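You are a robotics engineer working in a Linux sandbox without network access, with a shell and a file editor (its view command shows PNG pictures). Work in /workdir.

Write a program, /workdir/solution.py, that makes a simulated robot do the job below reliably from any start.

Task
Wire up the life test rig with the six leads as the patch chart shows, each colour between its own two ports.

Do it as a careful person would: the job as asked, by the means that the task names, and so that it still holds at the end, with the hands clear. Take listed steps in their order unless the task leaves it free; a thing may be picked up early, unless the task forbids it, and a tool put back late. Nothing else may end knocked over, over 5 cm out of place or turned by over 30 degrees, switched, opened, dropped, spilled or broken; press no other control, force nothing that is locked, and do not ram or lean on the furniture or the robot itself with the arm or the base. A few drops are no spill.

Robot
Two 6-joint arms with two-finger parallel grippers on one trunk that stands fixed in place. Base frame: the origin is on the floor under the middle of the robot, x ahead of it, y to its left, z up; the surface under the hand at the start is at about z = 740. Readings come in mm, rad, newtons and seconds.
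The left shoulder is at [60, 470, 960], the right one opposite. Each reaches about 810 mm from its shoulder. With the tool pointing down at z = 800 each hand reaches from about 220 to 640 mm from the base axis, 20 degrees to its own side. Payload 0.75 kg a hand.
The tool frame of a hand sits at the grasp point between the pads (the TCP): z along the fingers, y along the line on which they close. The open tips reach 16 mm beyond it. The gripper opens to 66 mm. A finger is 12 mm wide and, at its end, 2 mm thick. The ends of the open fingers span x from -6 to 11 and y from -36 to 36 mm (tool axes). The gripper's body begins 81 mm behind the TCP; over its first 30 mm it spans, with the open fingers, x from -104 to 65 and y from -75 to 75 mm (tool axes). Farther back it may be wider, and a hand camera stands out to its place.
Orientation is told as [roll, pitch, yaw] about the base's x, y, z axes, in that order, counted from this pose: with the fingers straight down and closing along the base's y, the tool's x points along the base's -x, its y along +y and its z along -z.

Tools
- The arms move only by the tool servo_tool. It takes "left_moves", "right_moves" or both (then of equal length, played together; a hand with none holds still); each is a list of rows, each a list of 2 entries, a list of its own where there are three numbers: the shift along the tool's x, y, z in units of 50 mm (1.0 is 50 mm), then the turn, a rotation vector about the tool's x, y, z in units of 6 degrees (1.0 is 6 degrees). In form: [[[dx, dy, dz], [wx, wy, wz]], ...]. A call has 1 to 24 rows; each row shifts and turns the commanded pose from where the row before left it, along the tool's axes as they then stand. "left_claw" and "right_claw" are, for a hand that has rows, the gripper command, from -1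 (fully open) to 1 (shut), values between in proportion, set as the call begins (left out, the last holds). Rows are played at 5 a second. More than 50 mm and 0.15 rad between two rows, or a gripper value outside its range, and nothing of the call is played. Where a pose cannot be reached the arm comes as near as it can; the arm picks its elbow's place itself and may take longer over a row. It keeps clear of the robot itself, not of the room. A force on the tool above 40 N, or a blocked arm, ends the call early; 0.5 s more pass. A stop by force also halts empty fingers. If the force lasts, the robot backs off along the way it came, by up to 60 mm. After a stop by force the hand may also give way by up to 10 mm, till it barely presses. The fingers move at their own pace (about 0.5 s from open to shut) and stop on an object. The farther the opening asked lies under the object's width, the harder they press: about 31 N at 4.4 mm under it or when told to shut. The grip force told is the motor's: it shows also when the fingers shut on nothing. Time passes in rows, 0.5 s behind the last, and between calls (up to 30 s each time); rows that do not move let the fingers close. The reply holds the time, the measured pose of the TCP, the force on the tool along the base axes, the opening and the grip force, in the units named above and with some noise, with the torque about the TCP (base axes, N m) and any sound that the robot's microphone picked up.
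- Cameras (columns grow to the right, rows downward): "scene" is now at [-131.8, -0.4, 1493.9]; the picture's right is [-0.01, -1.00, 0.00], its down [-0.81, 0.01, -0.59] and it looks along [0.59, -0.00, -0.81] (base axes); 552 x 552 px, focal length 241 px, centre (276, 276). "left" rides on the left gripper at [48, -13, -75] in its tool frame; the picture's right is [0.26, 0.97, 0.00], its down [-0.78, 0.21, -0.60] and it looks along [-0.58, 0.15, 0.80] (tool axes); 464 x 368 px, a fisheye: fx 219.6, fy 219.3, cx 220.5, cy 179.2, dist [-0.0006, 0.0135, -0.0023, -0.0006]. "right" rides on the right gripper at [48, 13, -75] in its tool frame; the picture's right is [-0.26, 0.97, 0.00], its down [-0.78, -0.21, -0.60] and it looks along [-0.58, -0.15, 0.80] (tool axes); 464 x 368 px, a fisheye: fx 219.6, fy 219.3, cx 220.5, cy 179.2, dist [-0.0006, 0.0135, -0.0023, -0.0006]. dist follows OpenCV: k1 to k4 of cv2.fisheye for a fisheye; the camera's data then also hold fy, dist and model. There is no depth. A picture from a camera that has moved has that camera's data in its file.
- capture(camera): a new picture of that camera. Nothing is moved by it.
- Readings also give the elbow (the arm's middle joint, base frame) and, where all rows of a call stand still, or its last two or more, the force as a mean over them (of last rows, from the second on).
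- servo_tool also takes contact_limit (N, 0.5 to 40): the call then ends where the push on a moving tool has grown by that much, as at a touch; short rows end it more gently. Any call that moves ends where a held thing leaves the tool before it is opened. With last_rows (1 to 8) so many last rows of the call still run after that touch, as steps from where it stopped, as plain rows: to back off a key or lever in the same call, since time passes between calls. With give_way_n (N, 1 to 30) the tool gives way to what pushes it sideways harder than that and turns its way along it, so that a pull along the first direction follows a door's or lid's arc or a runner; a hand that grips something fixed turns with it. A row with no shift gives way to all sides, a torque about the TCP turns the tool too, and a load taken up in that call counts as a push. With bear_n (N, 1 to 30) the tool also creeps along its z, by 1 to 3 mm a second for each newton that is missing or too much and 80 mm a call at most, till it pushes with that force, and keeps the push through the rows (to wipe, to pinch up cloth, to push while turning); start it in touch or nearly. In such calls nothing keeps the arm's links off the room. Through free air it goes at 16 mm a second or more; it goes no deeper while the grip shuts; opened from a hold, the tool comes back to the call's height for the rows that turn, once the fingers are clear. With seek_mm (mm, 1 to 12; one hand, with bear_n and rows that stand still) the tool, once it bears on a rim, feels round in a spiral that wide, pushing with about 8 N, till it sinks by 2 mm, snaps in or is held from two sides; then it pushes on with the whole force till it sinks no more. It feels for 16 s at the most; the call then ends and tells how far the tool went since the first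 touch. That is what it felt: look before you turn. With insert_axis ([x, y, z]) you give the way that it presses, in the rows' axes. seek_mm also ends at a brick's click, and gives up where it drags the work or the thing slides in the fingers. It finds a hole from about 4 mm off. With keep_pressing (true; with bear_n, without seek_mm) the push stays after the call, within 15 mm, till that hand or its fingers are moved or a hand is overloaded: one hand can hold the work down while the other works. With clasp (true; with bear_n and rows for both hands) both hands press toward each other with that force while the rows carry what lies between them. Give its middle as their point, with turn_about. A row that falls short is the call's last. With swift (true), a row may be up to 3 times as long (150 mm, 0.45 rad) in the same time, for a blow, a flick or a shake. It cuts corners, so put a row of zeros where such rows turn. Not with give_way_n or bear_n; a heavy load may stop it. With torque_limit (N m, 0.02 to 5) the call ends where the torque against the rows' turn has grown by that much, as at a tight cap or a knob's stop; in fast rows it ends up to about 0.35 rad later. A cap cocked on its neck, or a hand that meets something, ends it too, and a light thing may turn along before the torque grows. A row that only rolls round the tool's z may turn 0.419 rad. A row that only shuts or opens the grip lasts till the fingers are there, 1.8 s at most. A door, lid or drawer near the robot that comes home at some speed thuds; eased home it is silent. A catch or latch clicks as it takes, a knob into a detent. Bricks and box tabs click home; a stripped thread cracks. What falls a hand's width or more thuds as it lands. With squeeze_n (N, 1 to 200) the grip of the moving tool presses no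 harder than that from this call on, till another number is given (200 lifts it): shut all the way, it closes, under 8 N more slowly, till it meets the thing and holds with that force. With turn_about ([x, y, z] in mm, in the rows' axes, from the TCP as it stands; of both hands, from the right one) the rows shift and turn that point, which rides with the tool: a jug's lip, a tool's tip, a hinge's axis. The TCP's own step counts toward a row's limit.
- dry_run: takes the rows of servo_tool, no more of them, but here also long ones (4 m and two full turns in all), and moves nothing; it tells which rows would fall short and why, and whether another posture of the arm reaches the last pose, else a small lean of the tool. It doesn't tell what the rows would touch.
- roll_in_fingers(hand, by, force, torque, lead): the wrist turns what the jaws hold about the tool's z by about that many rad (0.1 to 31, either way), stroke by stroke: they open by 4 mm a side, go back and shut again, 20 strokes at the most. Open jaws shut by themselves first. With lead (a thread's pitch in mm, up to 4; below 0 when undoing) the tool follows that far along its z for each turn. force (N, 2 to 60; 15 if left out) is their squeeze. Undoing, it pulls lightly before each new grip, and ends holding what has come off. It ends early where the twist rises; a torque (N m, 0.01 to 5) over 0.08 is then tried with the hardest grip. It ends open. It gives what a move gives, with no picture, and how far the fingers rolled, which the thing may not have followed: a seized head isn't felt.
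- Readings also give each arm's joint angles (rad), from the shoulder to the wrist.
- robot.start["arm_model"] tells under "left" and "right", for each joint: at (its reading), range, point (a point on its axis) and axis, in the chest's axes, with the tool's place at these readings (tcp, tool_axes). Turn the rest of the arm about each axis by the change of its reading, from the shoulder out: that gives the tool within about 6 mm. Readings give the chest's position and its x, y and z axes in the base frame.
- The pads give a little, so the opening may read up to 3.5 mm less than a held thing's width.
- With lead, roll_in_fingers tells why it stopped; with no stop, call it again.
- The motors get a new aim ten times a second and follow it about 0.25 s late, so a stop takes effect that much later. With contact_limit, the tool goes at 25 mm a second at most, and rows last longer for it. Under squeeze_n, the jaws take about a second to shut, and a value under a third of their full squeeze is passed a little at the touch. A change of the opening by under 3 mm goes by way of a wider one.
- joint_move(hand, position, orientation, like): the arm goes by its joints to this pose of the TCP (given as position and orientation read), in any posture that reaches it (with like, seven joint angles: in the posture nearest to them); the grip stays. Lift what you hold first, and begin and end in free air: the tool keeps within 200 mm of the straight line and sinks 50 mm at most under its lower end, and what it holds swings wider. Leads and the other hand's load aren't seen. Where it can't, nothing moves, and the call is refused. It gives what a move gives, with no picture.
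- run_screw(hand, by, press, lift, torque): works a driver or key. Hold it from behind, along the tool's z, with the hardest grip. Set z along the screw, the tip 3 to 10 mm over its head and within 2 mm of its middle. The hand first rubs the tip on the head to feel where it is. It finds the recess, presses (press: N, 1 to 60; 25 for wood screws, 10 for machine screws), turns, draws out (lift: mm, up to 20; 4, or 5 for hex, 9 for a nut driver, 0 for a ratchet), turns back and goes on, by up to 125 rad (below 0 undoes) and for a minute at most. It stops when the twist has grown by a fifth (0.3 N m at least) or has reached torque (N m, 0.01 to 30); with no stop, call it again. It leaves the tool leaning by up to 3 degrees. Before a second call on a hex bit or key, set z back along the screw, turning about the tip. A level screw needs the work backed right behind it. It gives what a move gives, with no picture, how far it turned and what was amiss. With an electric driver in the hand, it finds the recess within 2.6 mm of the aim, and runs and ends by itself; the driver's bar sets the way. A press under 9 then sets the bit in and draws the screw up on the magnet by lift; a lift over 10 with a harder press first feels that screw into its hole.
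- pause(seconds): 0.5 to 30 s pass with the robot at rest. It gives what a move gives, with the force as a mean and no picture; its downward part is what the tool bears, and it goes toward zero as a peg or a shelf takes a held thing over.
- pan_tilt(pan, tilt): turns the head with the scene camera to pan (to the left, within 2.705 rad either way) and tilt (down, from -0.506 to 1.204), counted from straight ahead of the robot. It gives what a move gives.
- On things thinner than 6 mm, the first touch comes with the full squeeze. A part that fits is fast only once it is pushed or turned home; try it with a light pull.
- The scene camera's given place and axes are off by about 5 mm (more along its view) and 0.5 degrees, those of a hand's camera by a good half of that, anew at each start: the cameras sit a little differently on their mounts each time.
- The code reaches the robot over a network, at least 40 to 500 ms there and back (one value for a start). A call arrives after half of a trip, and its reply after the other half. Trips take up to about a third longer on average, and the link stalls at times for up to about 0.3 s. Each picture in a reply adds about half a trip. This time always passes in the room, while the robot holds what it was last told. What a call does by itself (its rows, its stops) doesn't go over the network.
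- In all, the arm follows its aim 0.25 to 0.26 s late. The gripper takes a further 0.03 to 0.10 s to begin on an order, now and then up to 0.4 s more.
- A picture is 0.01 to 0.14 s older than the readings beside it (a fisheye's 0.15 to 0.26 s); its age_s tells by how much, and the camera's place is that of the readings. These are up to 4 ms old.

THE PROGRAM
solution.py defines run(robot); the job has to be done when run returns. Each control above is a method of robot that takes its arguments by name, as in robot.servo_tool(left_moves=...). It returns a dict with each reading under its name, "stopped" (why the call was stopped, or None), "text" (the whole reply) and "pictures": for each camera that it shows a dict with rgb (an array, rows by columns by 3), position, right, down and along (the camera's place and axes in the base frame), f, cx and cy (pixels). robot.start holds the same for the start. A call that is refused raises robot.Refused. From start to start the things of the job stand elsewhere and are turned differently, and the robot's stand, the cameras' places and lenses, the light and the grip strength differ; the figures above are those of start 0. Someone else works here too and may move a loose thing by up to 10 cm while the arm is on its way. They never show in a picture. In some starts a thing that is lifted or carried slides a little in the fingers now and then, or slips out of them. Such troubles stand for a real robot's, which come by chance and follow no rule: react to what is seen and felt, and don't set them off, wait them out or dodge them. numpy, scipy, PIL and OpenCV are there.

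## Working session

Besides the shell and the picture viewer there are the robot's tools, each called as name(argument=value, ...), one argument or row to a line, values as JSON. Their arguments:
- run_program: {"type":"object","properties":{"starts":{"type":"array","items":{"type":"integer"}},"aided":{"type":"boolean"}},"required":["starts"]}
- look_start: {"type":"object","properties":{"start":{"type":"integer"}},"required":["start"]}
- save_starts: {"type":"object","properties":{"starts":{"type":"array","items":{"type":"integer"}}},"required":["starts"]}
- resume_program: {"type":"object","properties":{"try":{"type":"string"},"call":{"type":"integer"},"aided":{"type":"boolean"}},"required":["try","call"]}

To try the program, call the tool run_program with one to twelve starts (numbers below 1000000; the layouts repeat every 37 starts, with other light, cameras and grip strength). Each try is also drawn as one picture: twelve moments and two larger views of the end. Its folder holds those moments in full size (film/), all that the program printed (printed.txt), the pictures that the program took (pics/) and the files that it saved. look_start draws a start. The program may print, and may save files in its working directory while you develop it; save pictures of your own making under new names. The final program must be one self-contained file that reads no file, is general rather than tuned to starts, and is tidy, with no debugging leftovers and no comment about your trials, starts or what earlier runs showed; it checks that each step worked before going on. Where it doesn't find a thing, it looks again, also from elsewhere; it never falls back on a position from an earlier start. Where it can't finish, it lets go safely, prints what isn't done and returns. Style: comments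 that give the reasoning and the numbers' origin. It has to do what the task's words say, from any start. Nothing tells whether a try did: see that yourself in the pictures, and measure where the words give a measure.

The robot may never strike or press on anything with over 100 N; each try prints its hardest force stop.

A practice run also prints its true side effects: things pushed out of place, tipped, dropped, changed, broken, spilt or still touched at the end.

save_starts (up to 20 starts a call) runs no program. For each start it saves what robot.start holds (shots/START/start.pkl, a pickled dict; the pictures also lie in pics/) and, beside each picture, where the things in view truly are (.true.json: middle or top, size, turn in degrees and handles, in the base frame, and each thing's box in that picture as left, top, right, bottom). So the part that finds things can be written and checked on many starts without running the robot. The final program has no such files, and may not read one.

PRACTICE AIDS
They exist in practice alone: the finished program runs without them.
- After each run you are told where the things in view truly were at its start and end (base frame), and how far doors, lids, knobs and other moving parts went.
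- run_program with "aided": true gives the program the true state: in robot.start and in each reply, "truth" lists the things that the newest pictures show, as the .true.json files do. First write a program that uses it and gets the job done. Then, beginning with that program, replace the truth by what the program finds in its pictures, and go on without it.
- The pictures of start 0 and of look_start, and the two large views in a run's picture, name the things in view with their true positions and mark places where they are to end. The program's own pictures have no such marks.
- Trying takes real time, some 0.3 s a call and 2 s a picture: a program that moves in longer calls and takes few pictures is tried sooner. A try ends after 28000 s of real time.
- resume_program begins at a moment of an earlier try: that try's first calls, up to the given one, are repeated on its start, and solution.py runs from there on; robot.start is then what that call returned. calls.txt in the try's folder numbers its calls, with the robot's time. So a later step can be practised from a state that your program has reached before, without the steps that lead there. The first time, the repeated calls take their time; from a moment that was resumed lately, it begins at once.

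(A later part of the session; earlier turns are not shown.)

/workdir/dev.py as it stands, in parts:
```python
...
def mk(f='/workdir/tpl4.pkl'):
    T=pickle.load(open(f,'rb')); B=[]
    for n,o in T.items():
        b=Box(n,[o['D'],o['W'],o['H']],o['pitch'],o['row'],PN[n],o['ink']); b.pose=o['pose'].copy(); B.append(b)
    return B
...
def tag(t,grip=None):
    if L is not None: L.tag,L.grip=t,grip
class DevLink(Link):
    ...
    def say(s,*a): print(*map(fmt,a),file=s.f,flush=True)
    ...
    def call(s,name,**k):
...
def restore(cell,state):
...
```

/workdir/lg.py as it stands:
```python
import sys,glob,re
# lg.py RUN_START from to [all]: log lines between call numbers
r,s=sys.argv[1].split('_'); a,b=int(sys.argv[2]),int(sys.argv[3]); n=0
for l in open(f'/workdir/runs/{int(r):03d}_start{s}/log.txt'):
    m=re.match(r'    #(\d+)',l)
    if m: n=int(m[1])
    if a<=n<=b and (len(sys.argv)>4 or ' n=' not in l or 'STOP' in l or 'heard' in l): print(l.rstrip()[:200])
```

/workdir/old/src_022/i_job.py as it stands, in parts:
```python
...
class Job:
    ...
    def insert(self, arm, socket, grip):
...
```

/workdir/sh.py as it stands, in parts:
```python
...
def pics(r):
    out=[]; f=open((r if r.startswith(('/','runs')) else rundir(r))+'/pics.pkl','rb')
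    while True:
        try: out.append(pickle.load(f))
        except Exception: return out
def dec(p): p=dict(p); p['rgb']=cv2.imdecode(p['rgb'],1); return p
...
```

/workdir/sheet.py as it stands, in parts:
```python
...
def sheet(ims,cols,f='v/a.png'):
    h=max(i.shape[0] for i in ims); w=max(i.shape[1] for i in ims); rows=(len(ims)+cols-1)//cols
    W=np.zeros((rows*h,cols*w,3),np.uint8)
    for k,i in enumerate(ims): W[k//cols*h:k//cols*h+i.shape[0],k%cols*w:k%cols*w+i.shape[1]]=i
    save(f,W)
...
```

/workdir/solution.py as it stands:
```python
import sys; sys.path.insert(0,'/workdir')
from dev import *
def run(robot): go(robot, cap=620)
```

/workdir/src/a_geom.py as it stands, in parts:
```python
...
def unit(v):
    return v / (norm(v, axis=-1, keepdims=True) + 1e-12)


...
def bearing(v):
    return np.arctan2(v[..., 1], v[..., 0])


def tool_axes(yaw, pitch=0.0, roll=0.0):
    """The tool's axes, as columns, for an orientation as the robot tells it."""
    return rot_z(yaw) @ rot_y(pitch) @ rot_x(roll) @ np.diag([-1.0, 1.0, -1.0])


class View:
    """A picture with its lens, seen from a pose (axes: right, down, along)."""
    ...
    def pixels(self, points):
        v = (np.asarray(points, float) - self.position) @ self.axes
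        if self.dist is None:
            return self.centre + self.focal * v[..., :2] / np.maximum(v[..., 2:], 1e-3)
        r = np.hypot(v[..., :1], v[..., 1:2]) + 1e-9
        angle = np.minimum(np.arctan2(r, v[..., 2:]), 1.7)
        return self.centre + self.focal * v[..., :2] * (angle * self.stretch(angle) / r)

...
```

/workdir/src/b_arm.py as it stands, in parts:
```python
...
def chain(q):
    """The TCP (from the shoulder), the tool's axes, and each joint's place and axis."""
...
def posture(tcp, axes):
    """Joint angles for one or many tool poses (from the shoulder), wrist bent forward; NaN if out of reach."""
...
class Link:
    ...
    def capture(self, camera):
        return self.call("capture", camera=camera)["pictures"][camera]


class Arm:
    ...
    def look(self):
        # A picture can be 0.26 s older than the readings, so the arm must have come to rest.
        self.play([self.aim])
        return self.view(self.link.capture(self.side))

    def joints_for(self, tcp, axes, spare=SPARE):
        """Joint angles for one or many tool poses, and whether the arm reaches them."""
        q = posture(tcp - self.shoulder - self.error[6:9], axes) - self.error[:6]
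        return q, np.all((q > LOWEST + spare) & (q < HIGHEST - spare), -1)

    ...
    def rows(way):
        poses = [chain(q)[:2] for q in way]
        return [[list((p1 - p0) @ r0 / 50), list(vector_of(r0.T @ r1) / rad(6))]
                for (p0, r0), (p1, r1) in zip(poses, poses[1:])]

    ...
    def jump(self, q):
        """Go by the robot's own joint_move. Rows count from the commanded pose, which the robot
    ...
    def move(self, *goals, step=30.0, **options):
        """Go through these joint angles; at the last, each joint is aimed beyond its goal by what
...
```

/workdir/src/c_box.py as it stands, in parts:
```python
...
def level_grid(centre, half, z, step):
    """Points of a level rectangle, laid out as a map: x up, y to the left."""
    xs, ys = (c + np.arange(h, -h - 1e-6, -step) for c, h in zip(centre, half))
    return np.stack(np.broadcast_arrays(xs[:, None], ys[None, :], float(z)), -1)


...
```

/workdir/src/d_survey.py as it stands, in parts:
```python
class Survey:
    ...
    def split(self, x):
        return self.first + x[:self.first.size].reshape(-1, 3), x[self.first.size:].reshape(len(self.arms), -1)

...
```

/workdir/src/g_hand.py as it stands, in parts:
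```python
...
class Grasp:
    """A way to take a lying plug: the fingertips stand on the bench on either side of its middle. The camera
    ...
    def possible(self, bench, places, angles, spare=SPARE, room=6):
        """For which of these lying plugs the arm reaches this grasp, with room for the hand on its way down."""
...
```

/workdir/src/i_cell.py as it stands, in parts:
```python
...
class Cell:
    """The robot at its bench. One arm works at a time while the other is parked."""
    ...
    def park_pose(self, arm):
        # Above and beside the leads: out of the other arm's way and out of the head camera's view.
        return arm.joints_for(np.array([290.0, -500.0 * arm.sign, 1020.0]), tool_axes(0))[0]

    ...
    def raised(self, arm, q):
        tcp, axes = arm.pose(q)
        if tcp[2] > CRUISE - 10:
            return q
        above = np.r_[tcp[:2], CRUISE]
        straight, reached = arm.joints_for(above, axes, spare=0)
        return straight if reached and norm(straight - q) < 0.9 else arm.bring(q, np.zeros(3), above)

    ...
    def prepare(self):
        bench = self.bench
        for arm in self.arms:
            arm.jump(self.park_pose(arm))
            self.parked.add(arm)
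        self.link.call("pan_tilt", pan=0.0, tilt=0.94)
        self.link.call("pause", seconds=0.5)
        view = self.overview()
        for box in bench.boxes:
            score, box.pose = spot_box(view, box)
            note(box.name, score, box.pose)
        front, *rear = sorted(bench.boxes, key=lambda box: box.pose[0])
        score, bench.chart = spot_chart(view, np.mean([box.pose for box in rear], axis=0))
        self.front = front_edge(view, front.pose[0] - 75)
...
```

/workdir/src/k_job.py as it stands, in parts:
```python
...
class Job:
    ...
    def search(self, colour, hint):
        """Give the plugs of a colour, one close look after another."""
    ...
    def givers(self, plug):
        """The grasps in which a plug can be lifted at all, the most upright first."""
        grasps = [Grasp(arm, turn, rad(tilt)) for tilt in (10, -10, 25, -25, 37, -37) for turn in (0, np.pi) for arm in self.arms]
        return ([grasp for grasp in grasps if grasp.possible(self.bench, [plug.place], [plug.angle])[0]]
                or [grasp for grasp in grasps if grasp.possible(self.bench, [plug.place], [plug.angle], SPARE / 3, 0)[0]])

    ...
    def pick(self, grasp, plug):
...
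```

```bash
cd /workdir && cat runs/013_start0/solution.py | head -40; cat runs/013_start0/printed.txt | cut -c1-600 | head -30; for s in 1 3 10; do echo "-- $s"; done; python lg.py 25_3 262 345 | cut -c1-140 | head -70
```

```text
import sys; sys.path.insert(0,'/workdir')
from dev import *
def run(robot):
    link,L,R,B,tip,along,off=restore(robot,'/workdir/runs/012_start0/state.pkl'); say=link.say
    port=B[0].port('A')
    try:
        say('tip',L.point(tip)+off-port)
        link.call('servo_tool',left_moves=[[[0,0,0],[0,0,0]]]*3,bear_n=10,seek_mm=6,insert_axis=list(along)); L.update()
        say('tip',L.point(tip)+off-port); link.capture('left')
        link.call('servo_tool',left_moves=[[[0,0,0],[0,0,0]]]*3); L.update(); say('tip',L.point(tip)+off-port)
        r=link.call('dry_run',left_moves=[[[0,0,0],[0,0,0]]]); say(r['text'])
        r=link.call('dry_run',left_moves=[[[0,0,10],[0,0,0]]]); say(r['text'])
        L.aim=L.q+LEAD[1]*[0,1,0,0,0,0]
        L.move(L.bring(L.q,tip,port+[0,0,60],along,-UP,[1,1,1,.1,1,1]),step=10); link.capture('left')
        q=L.q.copy(); L.q=q+[0.03,-0.05,0,0,0,0]; L.anchor(); say('after joint_move',(L.aim-L.q)*1000)
        L.play([L.aim]*3); say('still',(L.aim-L.q)*1000)
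        for j,steps in ((0,[2]*6+[-2]*8+[1]*10),(2,[-4]*6+[-2]*4+[4]*8+[2]*3),(1,[8]*5+[2]*6+[4]*3)):
            q0=L.q.copy(); a0=L.aim.copy()
            for s in steps:
                L.play([L.aim+np.eye(6)[j]*s/1000]); say('J',j,'aim %.0f'%((L.aim-a0)[j]*1000),'dq',((L.q-q0)*1000).round(1),'lead %.1f'%((L.aim-L.q)[j]*1000))
    finally: link.dump()
-- 1
-- 3
-- 10
    #262 pic 48 left inspect
inspect left (502 413 746) [[(507 414) 1.25 0.96]]
staging 465.42
plan yellow lead in counter 2 left (507 414) 1.25 -0.17 [(300 -100) 2.36 right]
    #265 pic 49 left hover
hover [[(0.58 0.00) -0.00 0.94]]
touch (-1.15 0.24 -1.22)
touch (-2.33 3.1 1.90)
== yellow
    #282 pic 50 right inspect
inspect right (300 -100 746) [[(301 -99) 2.78 0.94] [(348 -100) -1.76 0.56] [(353 -41.8) 1.57 0.55]]
plan yellow lead in counter 2 right (301 -99) 2.78 0.65 None
    #285 pic 51 right hover
hover [[(-0.61 0.65) 0.00 0.90]]
touch (0.28 -0.49 -2.55)
    #292 pic 52 right grip
grip (26.6 -0.00 28.9) (28.7 -3.2 30.5) (0.80 0.00 0.60) 5.23
insert (0.85 0.83 1.31 -1.18 0.62 1.72)
    #296 pic 53 right yellow
sight 8 goal (-0.53 -0.02 0.43) tip (33.6 -3.4 34.2) 4.15 off (2.00 1.47 6.0)
  miss (0.93 0.49) 5.99
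  miss (-1.10 0.29) 2.82
  miss (-0.54 -0.20) 3.35
  entry (-3.4 -0.99 -8.5)
  push 6.00 0 (-1.09 -1.03 -10.6)
  push 9.00 0 (0.53 -1.17 -11.2)
  push 12.00 0 (1.04 -1.18 -11.4)
  push 12.00 9 (3.9 -1.94 -12.9)
  push 12.00 9 (6.5 -2.13 -14.1)
  push 12.00 9 (8.8 -2.42 -15.3)
  push 12.00 9 (11.1 -2.83 -17.5)
  push 12.00 9 (14.2 -3.6 -20.6)
  push 12.00 9 (16.0 -4.3 -23.1)
  push 12.00 9 (17.7 -4.5 -25.3)
  push 12.00 9 (19.4 -6.3 -30.1)
  push 12.00 9 (19.9 -7.5 -31.4)
  push 12.00 9 (20.6 -7.6 -31.4)
  push 12.00 -9 (21.0 -7.2 -31.7)
    #315 pic 54 right yellow
sight 5 goal (-0.43 0.12 -0.19) tip (34.0 -3.0 34.5) 3.11 off (20.8 -7.1 -31.6)
PECK 0 False 31.75 standing -6.57
  pull (-4.3 -1.92 6.0)
    #320 pic 55 right yellow
sight 10 goal (-0.28 -0.21 0.67) tip (32.0 -3.3 32.9) 4.25 off (-4.7 -1.94 8.0)
  miss (-4.8 4.5) 8.00
  miss (-1.92 -0.82) 8.80
  miss (-0.52 0.07) 11.01
  entry (-3.1 -7.8 -3.4)
  miss (3.6 -9.6) 10.17
  miss (0.14 -0.61) 12.87
  entry (-10.2 1.67 -6.0)
  miss (-6.7 10.1) 9.12
  miss (-0.31 0.02) 10.59
  entry (-5.0 -6.8 -3.7)
    #332 pic 56 right yellow
sight 8 goal (-0.52 -0.07 0.68) tip (34.2 -3.6 34.7) 3.55 off (-1.54 -4.4 12.8)
  miss (-3.9 -6.2) 12.81
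  miss (-0.66 0.82) 11.42
  miss (0.12 0.62) 12.19
  entry (-1.94 -1.26 -8.6)
  push 6.00 0 (-3.6 -4.4 -25.4)
  push 9.00 0 (-2.87 -5.5 -31.2)
    #338 [584.9] r n=2 (552 -71 816) F (-8.0 -6.0 5.0) op 11.80 STOP stopped in row 2 (right hand): the force on the tool passed its limit a
  push 12.00 0 (-2.76 -5.6 -30.6) stopped in row 2 (right hand): the force on the tool passed its limit at 40 N (the readings are from after
    #340 pic 57 right yellow
sight 7 goal (-0.16 0.02 0.34) tip (33.1 -3.1 33.8) 2.02 off (-3.4 -5.0 -28.6)
PECK 1 False 30.61 standing -16.01
  pull (1.13 1.76 19.8)
    #345 pic 58 right yellow
sight 8 goal (-0.41 -0.02 0.83) tip (31.9 -3.2 32.9) 3.88 off (2.20 1.12 22.0)
```

```bash
cd /workdir && python sh.py 0.9 4 25_3 50:55 25_1 48:52 25_10 54:57 60 61 25_11 57 58 
```

```text
(no output)
```

View /workdir/v/a.png

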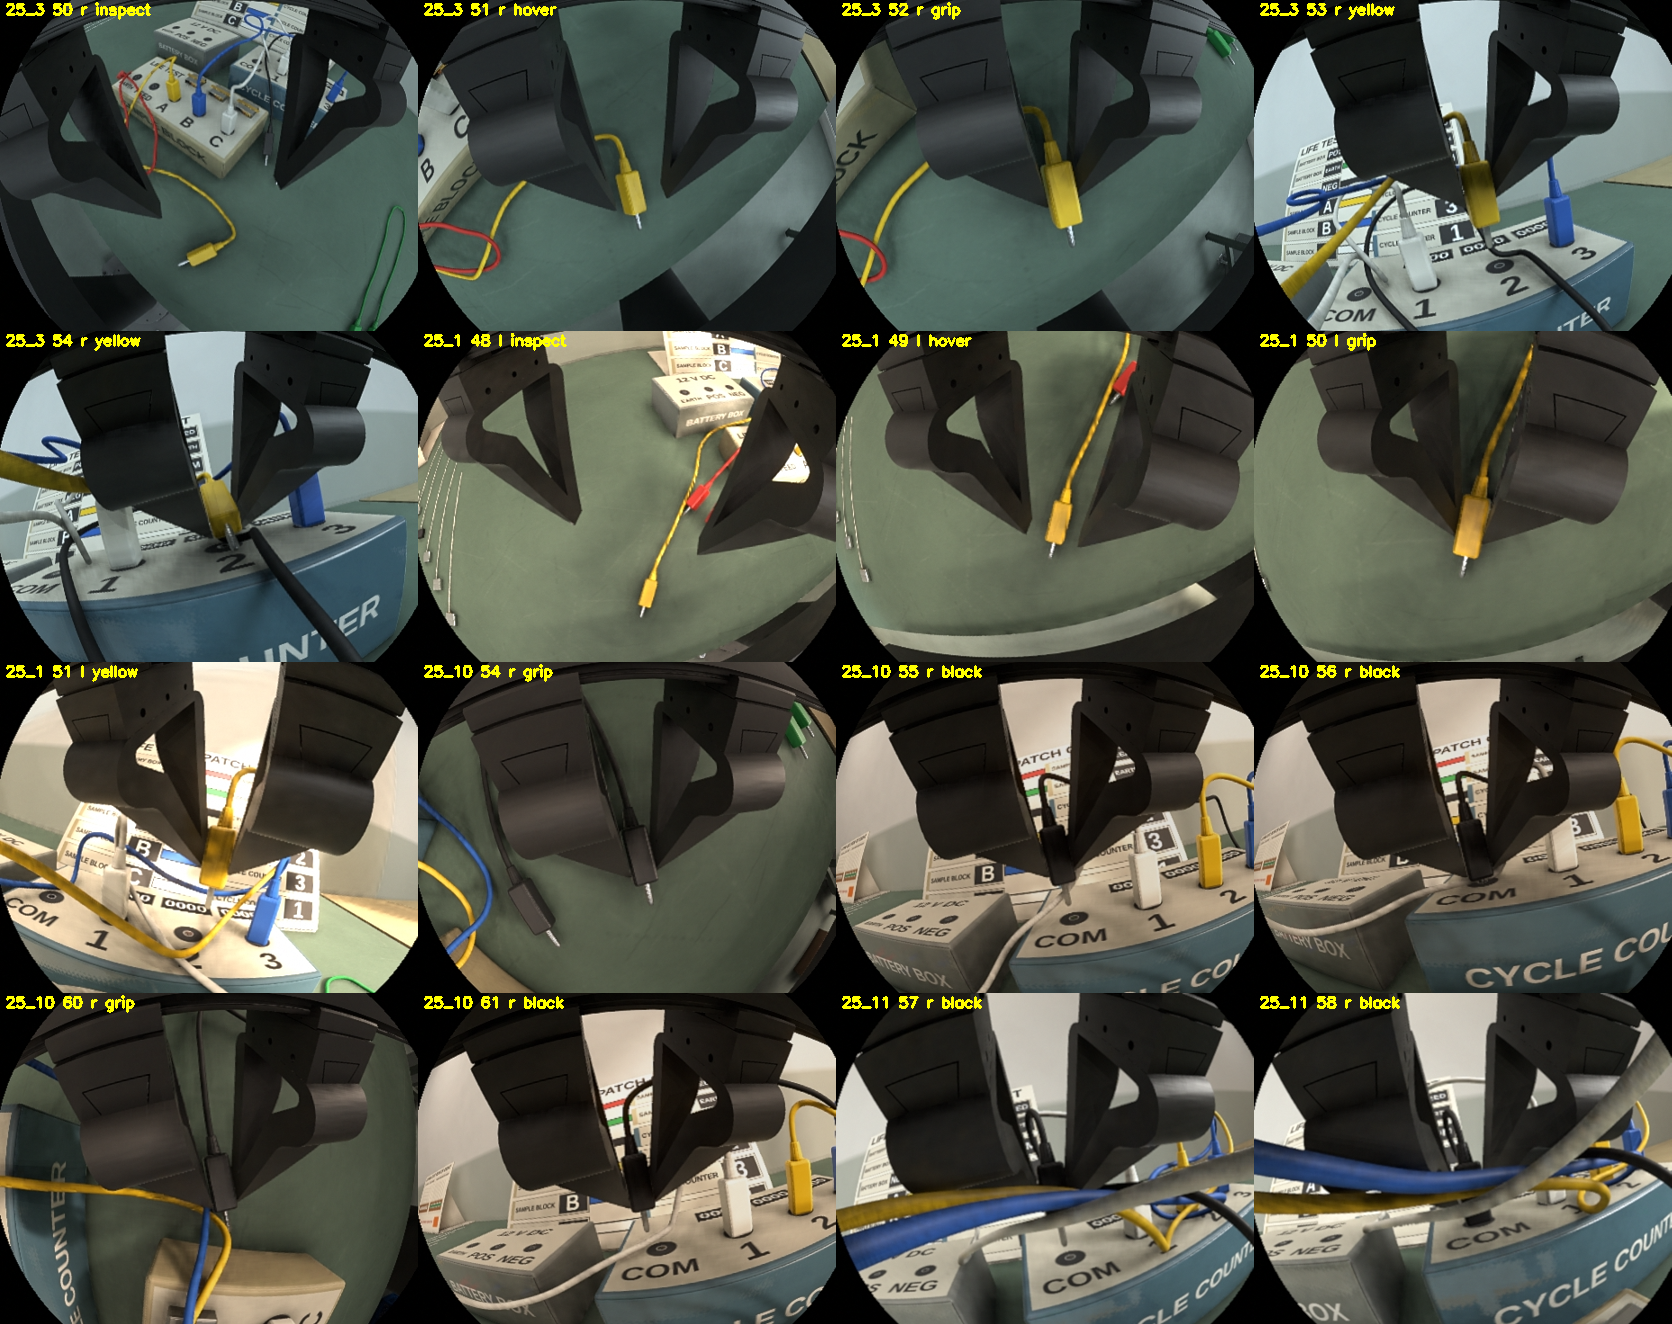

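```bash
cd /workdir && cat > t_maps.py <<'EOF'
import sys
from sh import *
from dev import *
ims=[]
for a in sys.argv[3:]:
    r,i=a.split(':'); P=[p for p in pics(r) if p['cam']=='scene']; p=dec(P[int(i)]); v=View(p,*p['view'])
    g=level_grid((450,60),(270,620),TABLE+5,float(sys.argv[1])); im=np.ascontiguousarray(cv2.remap(v.rgb,v.pixels(g).astype(np.float32),None,cv2.INTER_CUBIC))
    cv2.putText(im,a,(3,12),0,0.45,(255,255,0),1); ims.append(im)
sheet(ims,int(sys.argv[2]))
EOF
python t_maps.py 2.2 3 $(for s in 1 2 3 4 5 6 7 8 9 10 11 12; do echo 25_$s:0; done)
```

```text
(no output)
```

View /workdir/v/a.png

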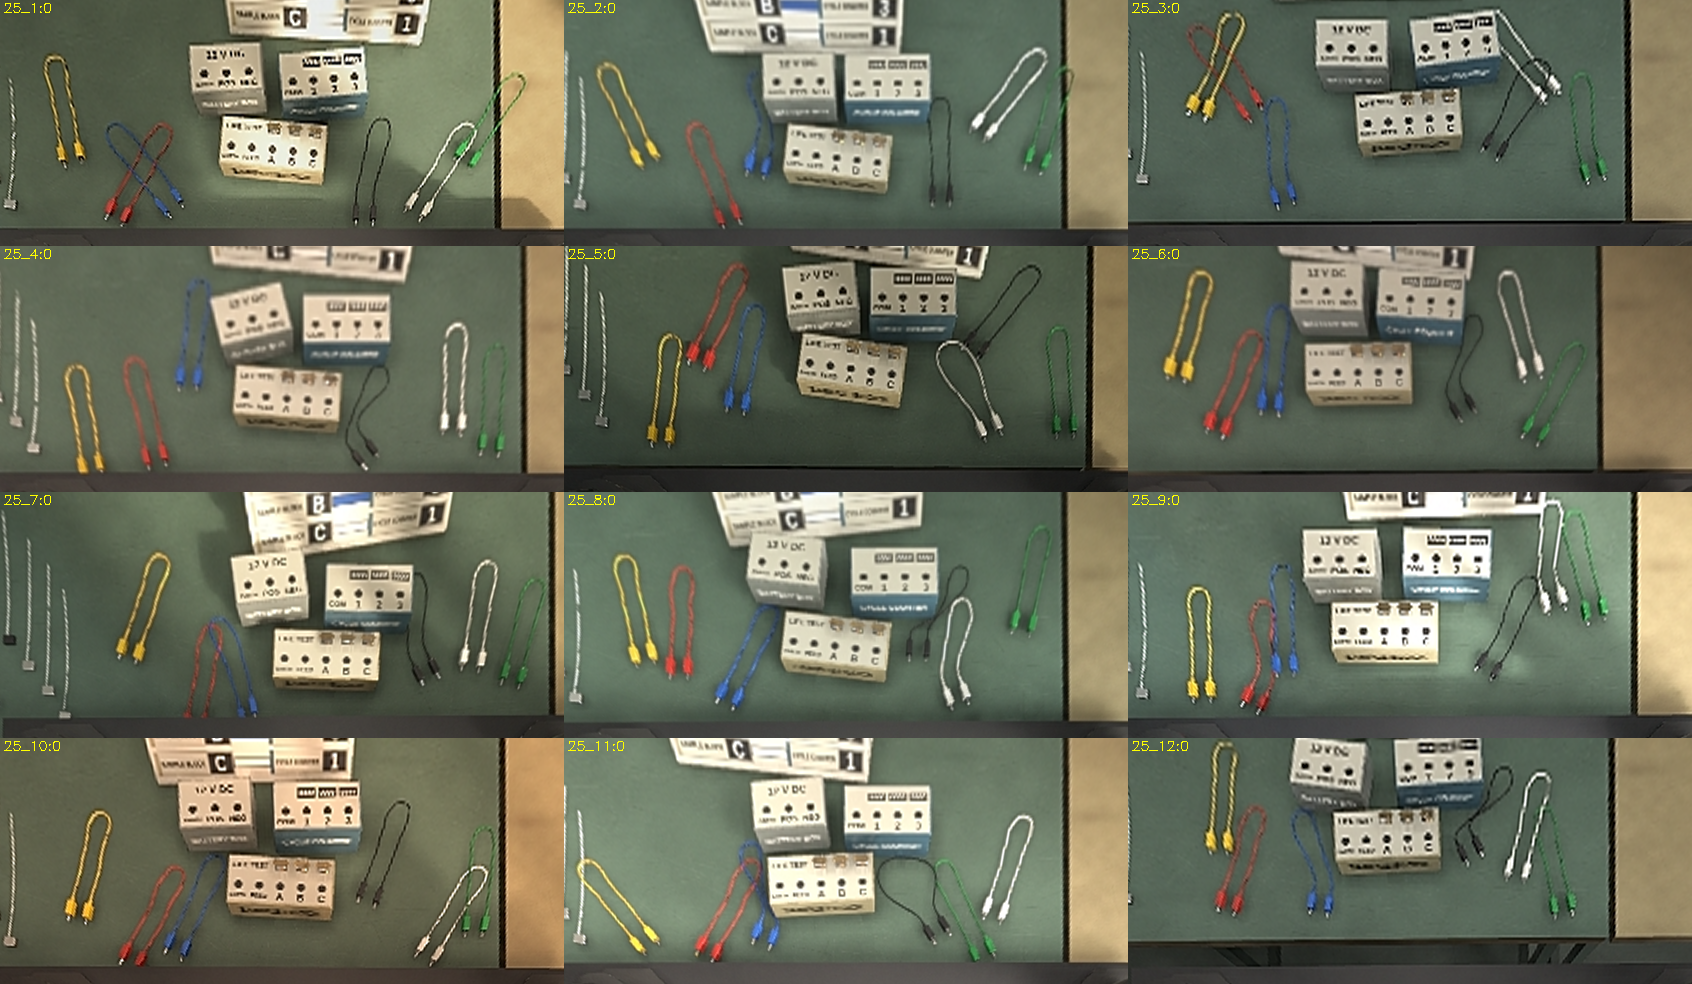

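```bash
cd /workdir && python lg.py 25_7 311 345 all | cut -c1-120 | head -50; python lg.py 25_5 222 262 | cut -c1-170;  python lg.py 25_12 303 322 | cut -c1-170; python lg.py 25_9 160 190 | cut -c1-170; grep -E "pic" runs/025_start11/log.txt | tail -12 | tr '\n' ' '
```

```text
    #311 pic 45 left blue
sight 11 goal (0.09 -0.01 0.27) tip (20.9 -1.47 16.8) 3.93 off (73 32.6 24.1)
TROUBLE the plug does not go in
    #312 [467.1] l n=24 (400 333 903) F (2.00 -2.00 5.0) op 12.00
    #313 [468.2] l n=3 (404 338 816) F (1.00 -2.00 4.0) op 12.00
    #314 [469.2] l n=2 (401 330 790) F (-6.0 6.0 6.0) op 12.00
    #315 [470.0] l n=1 (405 326 781) F (-4.0 4.0 12.0) op 12.00
    #316 [471.0] l n=2 (422 373 788) F (8.0 -5.0 -8.0) op 12.00
touch (79 -44.5 29.4)
    #317 [472.3] l n=4 (403 337 816) F (10.0 -5.0 -7.0) op 12.00
TROUBLE laying something lies under the fingers
    #318 [478.1] l n=24 (407 389 915) F (13.0 -0.00 -2.00) op 12.10
    #319 [482.3] l n=18 (409 390 816) F (2.00 2.00 4.0) op 12.10
    #320 [483.8] l n=4 (424 352 787) F (-8.0 1.00 4.0) op 12.10
    #321 [484.6] l n=1 (429 351 779) F (-11.0 3.0 11.0) op 12.10
    #322 [485.6] l n=2 (446 401 789) F (10.0 -0.00 -9.0) op 12.10
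touch (-68 77 35.2)
    #323 [487.0] l n=4 (429 358 815) F (9.0 -0.00 -9.0) op 12.10
TROUBLE laying something lies under the fingers
    #324 [488.0] l n=2 (442 407 826) F (7.0 -1.00 -8.0) op 26.70
== blue
    #325 [493.5] l n=24 (268 535 1032) F (1.00 1.00 -6.0) op 26.70
    #326 pic 46 scene
scene blue [[(268 166) -2.51 0.93] [(404 373) 3.09 0.82] [(455 289) -0.18 0.55] [(422 251) -2.62 0.53] [(457 277) 0.72 0
    #327 [496.9] l n=12 (336 188 893) F (2.00 -2.00 5.0) op 66.00
    #328 [497.7] l n=1 (336 188 892) F (0.00 -1.00 5.0) op 66.00
    #329 pic 47 left inspect
inspect left (268 166 746) [[(269 165) -2.50 0.92]]
plan blue lead in sample B left (269 165) -2.50 0.65 None
    #330 [501.9] l n=14 (310 204 802) F (2.00 -1.00 3.0) op 26.90
    #331 [502.6] l n=1 (310 204 802) F (2.00 -2.00 5.0) op 26.90
    #332 pic 48 left hover
hover [[(0.43 -1.34) -0.05 0.89]]
    #333 [504.0] l n=2 (312 204 784) F (-8.0 5.0 4.0) op 26.90
    #334 [504.8] l n=1 (307 202 772) F (-7.0 5.0 4.0) op 26.90
    #335 [505.8] l n=2 (344 238 777) F (10.0 -4.0 -8.0) op 26.90
touch (-97 -8.6 22.5)
    #336 [507.1] l n=4 (312 210 807) F (8.0 -5.0 -8.0) op 26.90
TROUBLE something lies under the fingers
== blue
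    #337 [510.8] l n=15 (268 530 1029) F (1.00 1.00 -7.0) op 26.90
    #338 pic 49 scene
scene blue [[(268 166) -2.52 0.93] [(404 373) 3.08 0.82] [(455 290) -0.15 0.57] [(422 252) -2.63 0.53] [(400 293) -3.12 
    #339 [513.5] l n=8 (443 429 901) F (-2.00 1.00 3.0) op 66.00
    #340 [514.2] l n=1 (443 429 900) F (-2.00 2.00 4.0) op 66.00
    #341 pic 50 left inspect
inspect left (404 373 746) [[(408 380) -3.10 0.77]]
plan blue lead in sample B left (408 380) -3.10 0.65 None
    #342 [516.8] l n=5 (423 426 807) F (-13.0 0.00 2.00) op 26.60
    #343 [517.6] l n=1 (423 425 807) F (-13.0 1.00 2.00) op 26.60
    #223 pic 43 scene
scene yellow [[(370 344) -2.71 0.66] [(693 -473) -3.02 0.53] [(476 177) 2.86 0.51] [(515 59) 1.42 0.51] [(545 -469) 3.01 0.50]]
    #226 pic 44 left inspect
inspect left (370 344 746) [[(370 343) 1.92 0.95] [(393 270) -1.24 0.52]]
staging 515.39
plan yellow lead in counter 2 left (370 343) 1.92 -0.44 [(300 -140) 2.09 right]
    #229 pic 45 left hover
hover [[(-1.11 -0.70) 0.02 0.90]]
touch (0.06 -0.72 7.9)
TROUBLE something lies under the fingers
== yellow
    #236 pic 46 scene
scene yellow [[(370 344) -2.65 0.66] [(600 -468) 3.01 0.58] [(285 -470) 3.13 0.55] [(476 176) 2.88 0.52] [(515 58) 1.42 0.52]]
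    #239 pic 47 left inspect
inspect left (476 176 746) [[(437 167) -1.01 0.77] [(505 125) 1.77 0.67] [(403 225) 2.07 0.61]]
staging inf
staging inf
staging 428.38
plan yellow lead in counter 2 left (403 225) 2.07 -0.17 [(300 -100) 2.09 right]
    #242 pic 48 left hover
hover []
TROUBLE the plug is gone
== yellow
    #244 pic 49 scene
scene yellow [[(368 344) 1.87 0.65] [(601 -468) 3.02 0.55] [(693 -473) -3.01 0.54] [(475 176) 2.87 0.52] [(641 -468) 0.13 0.52]]
    #247 pic 50 left inspect
inspect left (475 176 746) [[(436 167) -1.00 0.76] [(503 129) 1.91 0.70] [(404 222) 2.08 0.63]]
staging inf
staging inf
staging 426.12
plan yellow lead in counter 2 left (404 222) 2.08 -0.17 [(300 -100) 2.09 right]
    #250 pic 51 left hover
hover [[(-5.7 -10.6) 3.00 0.46]]
    #254 pic 52 left hover
hover [[(-21.4 -11.2) -2.97 0.52]]
    #258 pic 53 left hover
hover []
TROUBLE the plug is gone
== yellow
SHAKE yellow lead in sample A
    #304 pic 49 scene
scene blue [[(484 -17.3) 0.71 0.53] [(450 -45.4) -2.42 0.47]]
    #307 pic 50 right inspect
inspect right (484 -17.3 746) [[(451 -15.0) 1.26 0.79] [(440 -53) -1.82 0.66]]
staging 136.32
plan blue lead in counter 3 right (451 -15.0) 1.26 0.44 [(340 -80) 2.36 right]
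    #311 pic 51 right hover
hover []
TROUBLE the plug is gone
== blue
    #314 pic 52 scene
scene blue [[(448 -77) -2.67 0.52] [(462 -30.0) 0.80 0.50] [(490 -38.9) -2.43 0.48]]
    #317 pic 53 right inspect
inspect right (448 -77 746) [[(446 -29.8) 1.24 0.81] [(437 -63) -1.80 0.61]]
plan blue lead in counter 3 right (446 -29.8) 1.24 0.65 None
    #321 pic 54 right hover
hover []
TROUBLE the plug is gone
== blue
SHAKE blue lead in sample B
touch (2.11 1.48 -0.48)
== white
    #166 pic 30 right inspect
inspect right (300 -200 746) [[(314 -194) -2.67 0.76]]
staging 100.17
plan white lead in sample C right (314 -194) -2.67 0.17 [(300 -200) 2.88 right]
    #169 pic 31 right hover
hover []
TROUBLE the plug is gone
== white
    #171 pic 32 scene
scene white [[(315 -200) -2.66 0.91] [(622 -102) -1.58 0.82] [(557 -141) -1.85 0.81] [(625 61) 1.54 0.78] [(453 -133) -3.00 0.61]]
    #174 pic 33 right inspect
inspect right (622 -102 746) [[(657 -66) 1.59 0.65] [(659 -172) -1.55 0.62] [(580 -70) -1.57 0.56] [(579 -27.8) 1.57 0.52] [(662 -129) -1.42 0.46]]
staging inf
staging inf
    #177 pic 34 right inspect
inspect right (557 -141 746) [[(508 -130) -0.18 0.47]]
    #181 pic 35 left inspect
inspect left (625 61 746) [[(611 -4.8) 1.56 0.63] [(653 58) -1.57 0.55] [(655 -10.2) -1.39 0.53] [(613 119) -1.57 0.52]]
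staging inf
    #185 pic 36 right inspect
inspect right (315 -200 746) [[(315 -194) -2.68 0.74]]
staging 124.85
plan white lead in sample C right (315 -194) -2.68 0.17 [(380 -140) 2.09 right]
    #188 pic 37 right hover
hover []
TROUBLE the plug is gone
== white
    #190 pic 38 scene
scene white [[(315 -200) -2.66 0.92] [(622 -102) -1.58 0.82] [(557 -141) -1.85 0.80] [(625 61) 1.53 0.78] [(453 -133) -3.00 0.61]]
    #320 pic 59 scene      #323 pic 60 right inspect     #326 pic 61 right hover     #341 pic 62 right inspect     #344 pic 63 right hover     #353 pic 64 scene      #356 pic 65 right inspect     #359 pic 66 right hover     #368 pic 67 scene      #371 pic 68 left inspect     #375 pic 69 right inspect     #378 pic 70 right hover 
```

```bash
cd /workdir && python sh.py 0.9 4 25_5 44 45 47 25_12 49 50 25_9 30 31 25_11 62 63 25_1 43:46; python lg.py 25_7 196 262 all | cut -c1-110 | grep -A1 -B1 -E "swept|off \(.[0-9][0-9]" | head -30; python lg.py 25_5 229 235 all | cut -c1-120
```

```text
    #229 pic 45 left hover
hover [[(-1.11 -0.70) 0.02 0.90]]
    #230 [403.1] l n=2 (366 350 773) F (-6.0 2.00 6.0) op 27.00
    #231 [404.3] l n=2 (366 348 764) F (-6.0 2.00 4.0) op 27.00
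    #232 [405.7] l n=3 (368 348 757) F (-15.0 13.0 34.0) op 29.10
    #233 [407.1] l n=1 (367 348 763) F (7.0 -3.0 -8.0) op 29.30
touch (0.06 -0.72 7.9)
    #234 [408.7] l n=4 (369 347 813) F (-1.00 -1.00 -8.0) op 29.30
TROUBLE something lies under the fingers
== yellow
    #235 [413.1] l n=18 (292 500 1031) F (2.00 -1.00 -6.0) op 29.30
```

View /workdir/v/a.png

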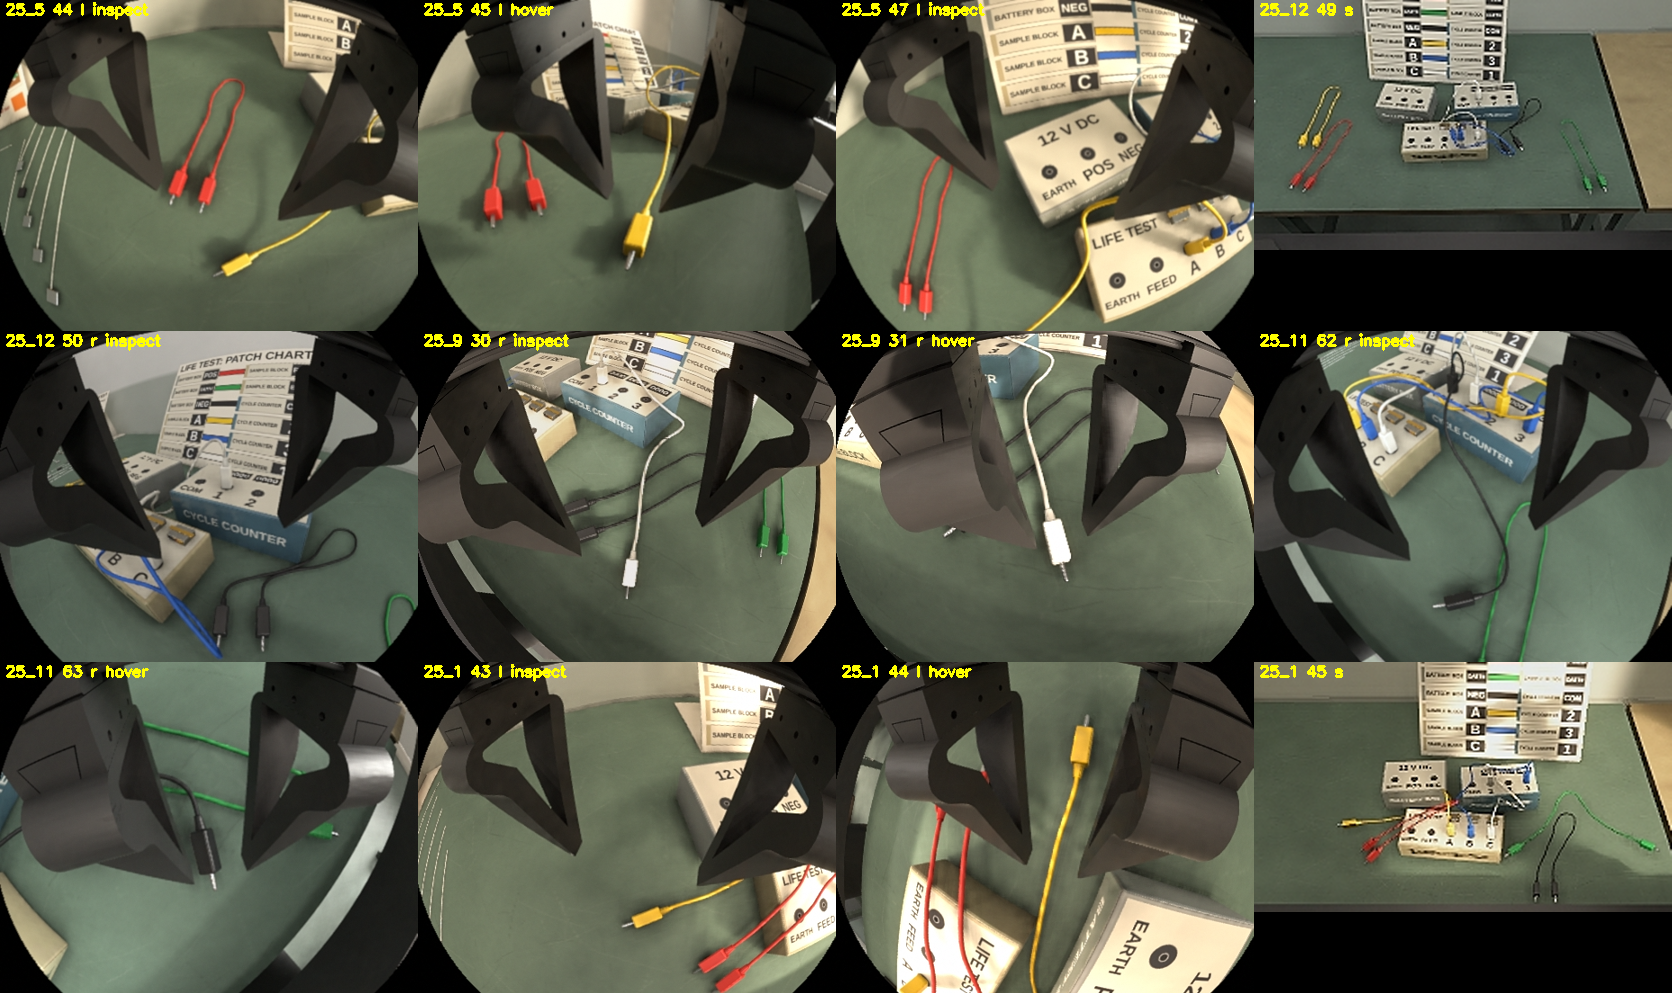

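```bash
cd /workdir && python lg.py 25_7 262 311 all | cut -c1-120 | head -120; grep -n -i "reach\|short\|posture" runs/025_start7/calls.txt | head
```

```text
    #262 [397.1] l n=6 (317 -74 836) F (1.00 -6.0 -0.00) op 12.00
  miss (0.62 -1.07) 13.80
    #263 [398.7] l n=5 (317 -68 818) F (-1.00 7.0 5.0) op 12.00
  entry (3.5 9.4 -5.1)
    #264 [399.6] l n=2 (318 -72 833) F (2.00 -8.0 -7.0) op 12.00
  miss (11.2 4.9) 10.60
    #265 [401.4] l n=6 (307 -76 835) F (1.00 -7.0 0.00) op 12.00
  miss (0.60 0.20) 11.99
    #266 [403.0] l n=5 (308 -70 818) F (-3.0 7.0 5.0) op 12.00
  entry (-5.7 6.1 -4.5)
    #267 [403.9] l n=2 (308 -74 834) F (1.00 -5.0 -8.0) op 12.00
    #268 [404.7] l n=1 (308 -74 834) F (2.00 -4.0 -7.0) op 12.00
    #269 pic 41 left blue
sight 10 goal (0.36 0.04 -0.02) tip (23.2 -0.60 18.5) 4.11 off (-5.1 1.48 15.3)
  miss (-6.2 5.6) 15.35
    #270 [406.9] l n=6 (314 -81 832) F (2.00 -7.0 1.00) op 12.00
  miss (1.32 -1.69) 13.50
    #271 [408.7] l n=6 (312 -77 826) F (1.00 -10.0 -1.00) op 12.00
  miss (-0.73 1.22) 7.84
    #272 [410.5] l n=6 (313 -78 828) F (1.00 -8.0 0.00) op 12.00
  miss (-0.23 0.38) 9.12
    #273 [412.0] l n=5 (313 -73 812) F (-1.00 6.0 3.0) op 12.00
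  entry (-0.45 3.6 -6.2)
    #274 [413.0] l n=2 (311 -70 806) F (2.00 0.00 9.0) op 12.10
  push 6.00 0 (-2.09 5.7 -12.3)
    #275 [414.0] l n=2 (311 -70 806) F (-0.00 -3.0 15.0) op 12.00
  push 9.00 0 (-1.84 5.6 -12.4)
    #276 [414.9] l n=2 (311 -70 806) F (-1.00 8.0 19.0) op 12.00
  push 12.00 0 (-1.94 5.6 -12.4)
    #277 [416.5] l n=5 (313 -70 806) F (-14.0 9.0 21.0) op 12.00
  push 12.00 9 (0.25 5.6 -12.6)
    #278 [418.1] l n=5 (314 -70 806) F (0.00 14.0 23.0) op 12.00
  push 12.00 -9 (1.28 5.7 -12.2)
    #279 [419.7] l n=5 (330 -65 806) F (-14.0 0.00 17.0) op 12.00
  push 12.00 13 (16.5 11.7 -12.5)
    #280 [421.2] l n=5 (329 -65 806) F (3.0 4.0 21.0) op 12.00
  push 12.00 -13 (16.1 11.7 -12.4)
    #281 [422.8] l n=5 (330 -65 806) F (-23.0 -4.0 16.0) op 12.00
  push 12.00 16 (17.2 11.4 -12.4)
    #282 [424.4] l n=5 (329 -66 806) F (6.0 -5.0 20.0) op 12.00
  push 12.00 -16 (16.3 11.0 -12.2)
    #283 [425.1] l n=1 (329 -66 806) F (5.0 -4.0 21.0) op 12.00
    #284 pic 42 left blue
sight 9 goal (0.07 0.24 0.55) tip (23.1 -0.55 18.4) 4.31 off (16.5 10.8 -12.6)
PECK 8 False 12.22 standing 8.57
    #285 [426.9] l n=4 (335 -64 808) F (-21.0 -13.0 -3.0) op 12.10
    #286 [429.1] l n=8 (370 -43.9 835) F (4.0 -14.0 -8.0) op 12.00
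  pull (59 29.5 15.7)
    #287 [429.9] l n=1 (370 -43.9 835) F (3.0 -14.0 -7.0) op 12.00
    #288 [430.6] l n=1 (370 -43.9 835) F (4.0 -13.0 -7.0) op 12.00
    #289 pic 43 left blue
sight 11 goal (0.19 -0.25 0.37) tip (22.8 -0.56 18.2) 3.92 off (59 30.0 16.6)
  miss (58 34.5) 16.65
    #290 [433.2] l n=7 (330 -71 831) F (1.00 -7.0 -1.00) op 12.00
  miss (16.2 8.9) 12.21
    #291 [435.0] l n=6 (319 -76 830) F (1.00 -6.0 -0.00) op 12.00
  miss (5.7 3.5) 11.22
    #292 [436.8] l n=6 (315 -79 831) F (2.00 -8.0 1.00) op 12.00
  miss (2.28 0.80) 12.81
    #293 [438.5] l n=6 (314 -81 833) F (1.00 -7.0 0.00) op 12.00
  miss (1.13 -0.79) 14.11
    #294 [440.3] l n=6 (313 -80 832) F (2.00 -8.0 -0.00) op 12.00
  miss (0.16 -0.14) 13.40
    #295 [441.9] l n=5 (313 -74 813) F (-1.00 3.0 5.0) op 12.00
  entry (0.90 3.4 -5.4)
    #296 [442.8] l n=2 (312 -71 807) F (1.00 4.0 8.0) op 12.10
  push 6.00 0 (-1.70 5.3 -12.0)
    #297 [443.8] l n=2 (311 -71 806) F (-0.00 -4.0 14.0) op 12.10
  push 9.00 0 (-1.61 5.2 -12.1)
    #298 [444.8] l n=2 (311 -71 806) F (0.00 -2.00 18.0) op 12.10
  push 12.00 0 (-1.61 5.2 -12.1)
    #299 [446.3] l n=5 (316 -71 806) F (-11.0 -4.0 19.0) op 12.00
  push 12.00 9 (3.2 5.6 -12.3)
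    #300 [447.9] l n=5 (317 -71 806) F (4.0 8.0 21.0) op 12.00
  push 12.00 -9 (3.8 5.8 -12.1)
    #301 [449.5] l n=5 (328 -67 806) F (-13.0 -9.0 16.0) op 12.00
  push 12.00 13 (15.4 9.8 -12.5)
    #302 [451.0] l n=5 (328 -67 806) F (4.0 3.0 21.0) op 12.00
  push 12.00 -13 (15.4 9.8 -12.4)
    #303 [452.6] l n=5 (330 -67 806) F (-22.0 -10.0 15.0) op 12.00
  push 12.00 16 (16.7 9.6 -12.3)
    #304 [454.2] l n=5 (329 -68 806) F (4.0 1.00 20.0) op 12.00
  push 12.00 -16 (16.0 9.3 -12.3)
    #305 [454.9] l n=1 (329 -68 806) F (5.0 0.00 21.0) op 12.00
    #306 pic 44 left blue
sight 9 goal (0.12 -0.09 0.33) tip (23.3 -1.10 18.5) 4.33 off (16.0 8.6 -12.8)
PECK 9 False 12.30 standing 8.12
    #307 [456.9] l n=5 (338 -64 811) F (-26.0 -6.0 0.00) op 12.10
    #308 [459.1] l n=8 (383 -36.8 840) F (5.0 -20.0 -7.0) op 12.00
  pull (74 32.8 20.9)
    #309 [459.8] l n=1 (382 -36.6 840) F (6.0 -19.0 -8.0) op 12.00
    #310 [460.6] l n=1 (382 -36.6 840) F (4.0 -19.0 -7.0) op 12.00
    #311 pic 45 left blue
sight 11 goal (0.09 -0.01 0.27) tip (20.9 -1.47 16.8) 3.93 off (73 32.6 24.1)
TROUBLE the plug does not go in
```

```bash
cd /workdir && cat > solution.py <<'EOF'
import sys; sys.path.insert(0,'/workdir')
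from dev import *
import dev
def run(robot):
    dev.L=link=DevLink(robot); cell=link.cell=Cell(link,mk())
    import glob
    P={7:'blue',1:'red',3:'yellow',10:'white',11:'blue'}
    t=robot.start['truth']; x=[e for e in t if e['name']=='red lead'][0]['centre'][:2]
    s=min({7:(329,236),1:(366,350),3:(584,478),10:(352,322),11:(362,303)}.items(),key=lambda kv:norm(np.subtract(kv[1],x)))[0]
    for a in cell.arms: a.jump(cell.park_pose(a))
    link.call('pan_tilt',pan=0.0,tilt=0.94)
    st=sorted(glob.glob(f'/workdir/runs/025_start{s}/state*.pkl'),key=lambda s:int(s.split('state')[-1][:-4]))[0]
    restore(cell,st); cell.parked=set(cell.arms)
    for a in cell.arms: a.jump(cell.park_pose(a))
    L=cell.arms[0]
    if s==7:
        q0=np.array([-1.41,0.92,1.17,1.10,1.08,-1.85]); p0,R0=chain(q0)[:2]
        for z in (840,806):
          for x in (335,320,310,300,285,260):
            p=np.array([x,-70,z])-L.shoulder; hi=posture(p+[0,0,90],R0); q=posture(p,R0)
            r=link.call('dry_run',left_moves=L.rows([L.aim,(L.aim+hi)/2-[0,.2,0,0,0,0],hi,q])); link.say(x,z,q,r['text'][:420].replace('\n',' / '))
    job=Job(cell); col=P[s]
    try:
        plugs,ground=next(job.search(col,None)); plug=plugs[0]
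        g=[Grasp(a) for a in cell.arms if Grasp(a).possible(cell.bench,[plug.place],[plug.angle])[0]] or job.givers(plug)
        g=g[0]; arm=g.arm; job.pick(g,plug)
        tcp,ax=arm.pose(); out=unit((tcp-arm.shoulder)*[1,1,0]); r=norm((tcp-arm.shoulder)[:2])
        def pose(p):
            for pitch in (-0.5,-0.7,-0.9,-1.1,-0.3,0):
                q,ok=arm.joints_for(p,tool_axes(bearing(p-arm.shoulder),pitch))
                if ok: return q
        top=pose(np.r_[tcp[:2],TABLE+520]); link.say('top',top)
        arm.move(cell.raised(arm,arm.q),top,step=32)
        for k in range(3): tag('hang'); link.capture('scene'); link.call('pause',seconds=0.5)
        spot=np.array([300,-260*arm.sign,TABLE+520.]); arm.move(pose(spot),step=20)
        for k in range(5): tag('carry'); link.capture('scene')
        u=unit(np.array([0.2,arm.sign,0.]))
        arm.move(*[pose(spot*[1,1,0]+u*d+UP*(TABLE+h)) for d,h in ((20,450),(90,380),(220,280),(340,170))],step=25)
        tag('laid'); link.capture('scene'); tag('laid'); arm.look()
    except BaseException: link.say('CRASH',traceback.format_exc())
EOF
```

```text
(no output)
```

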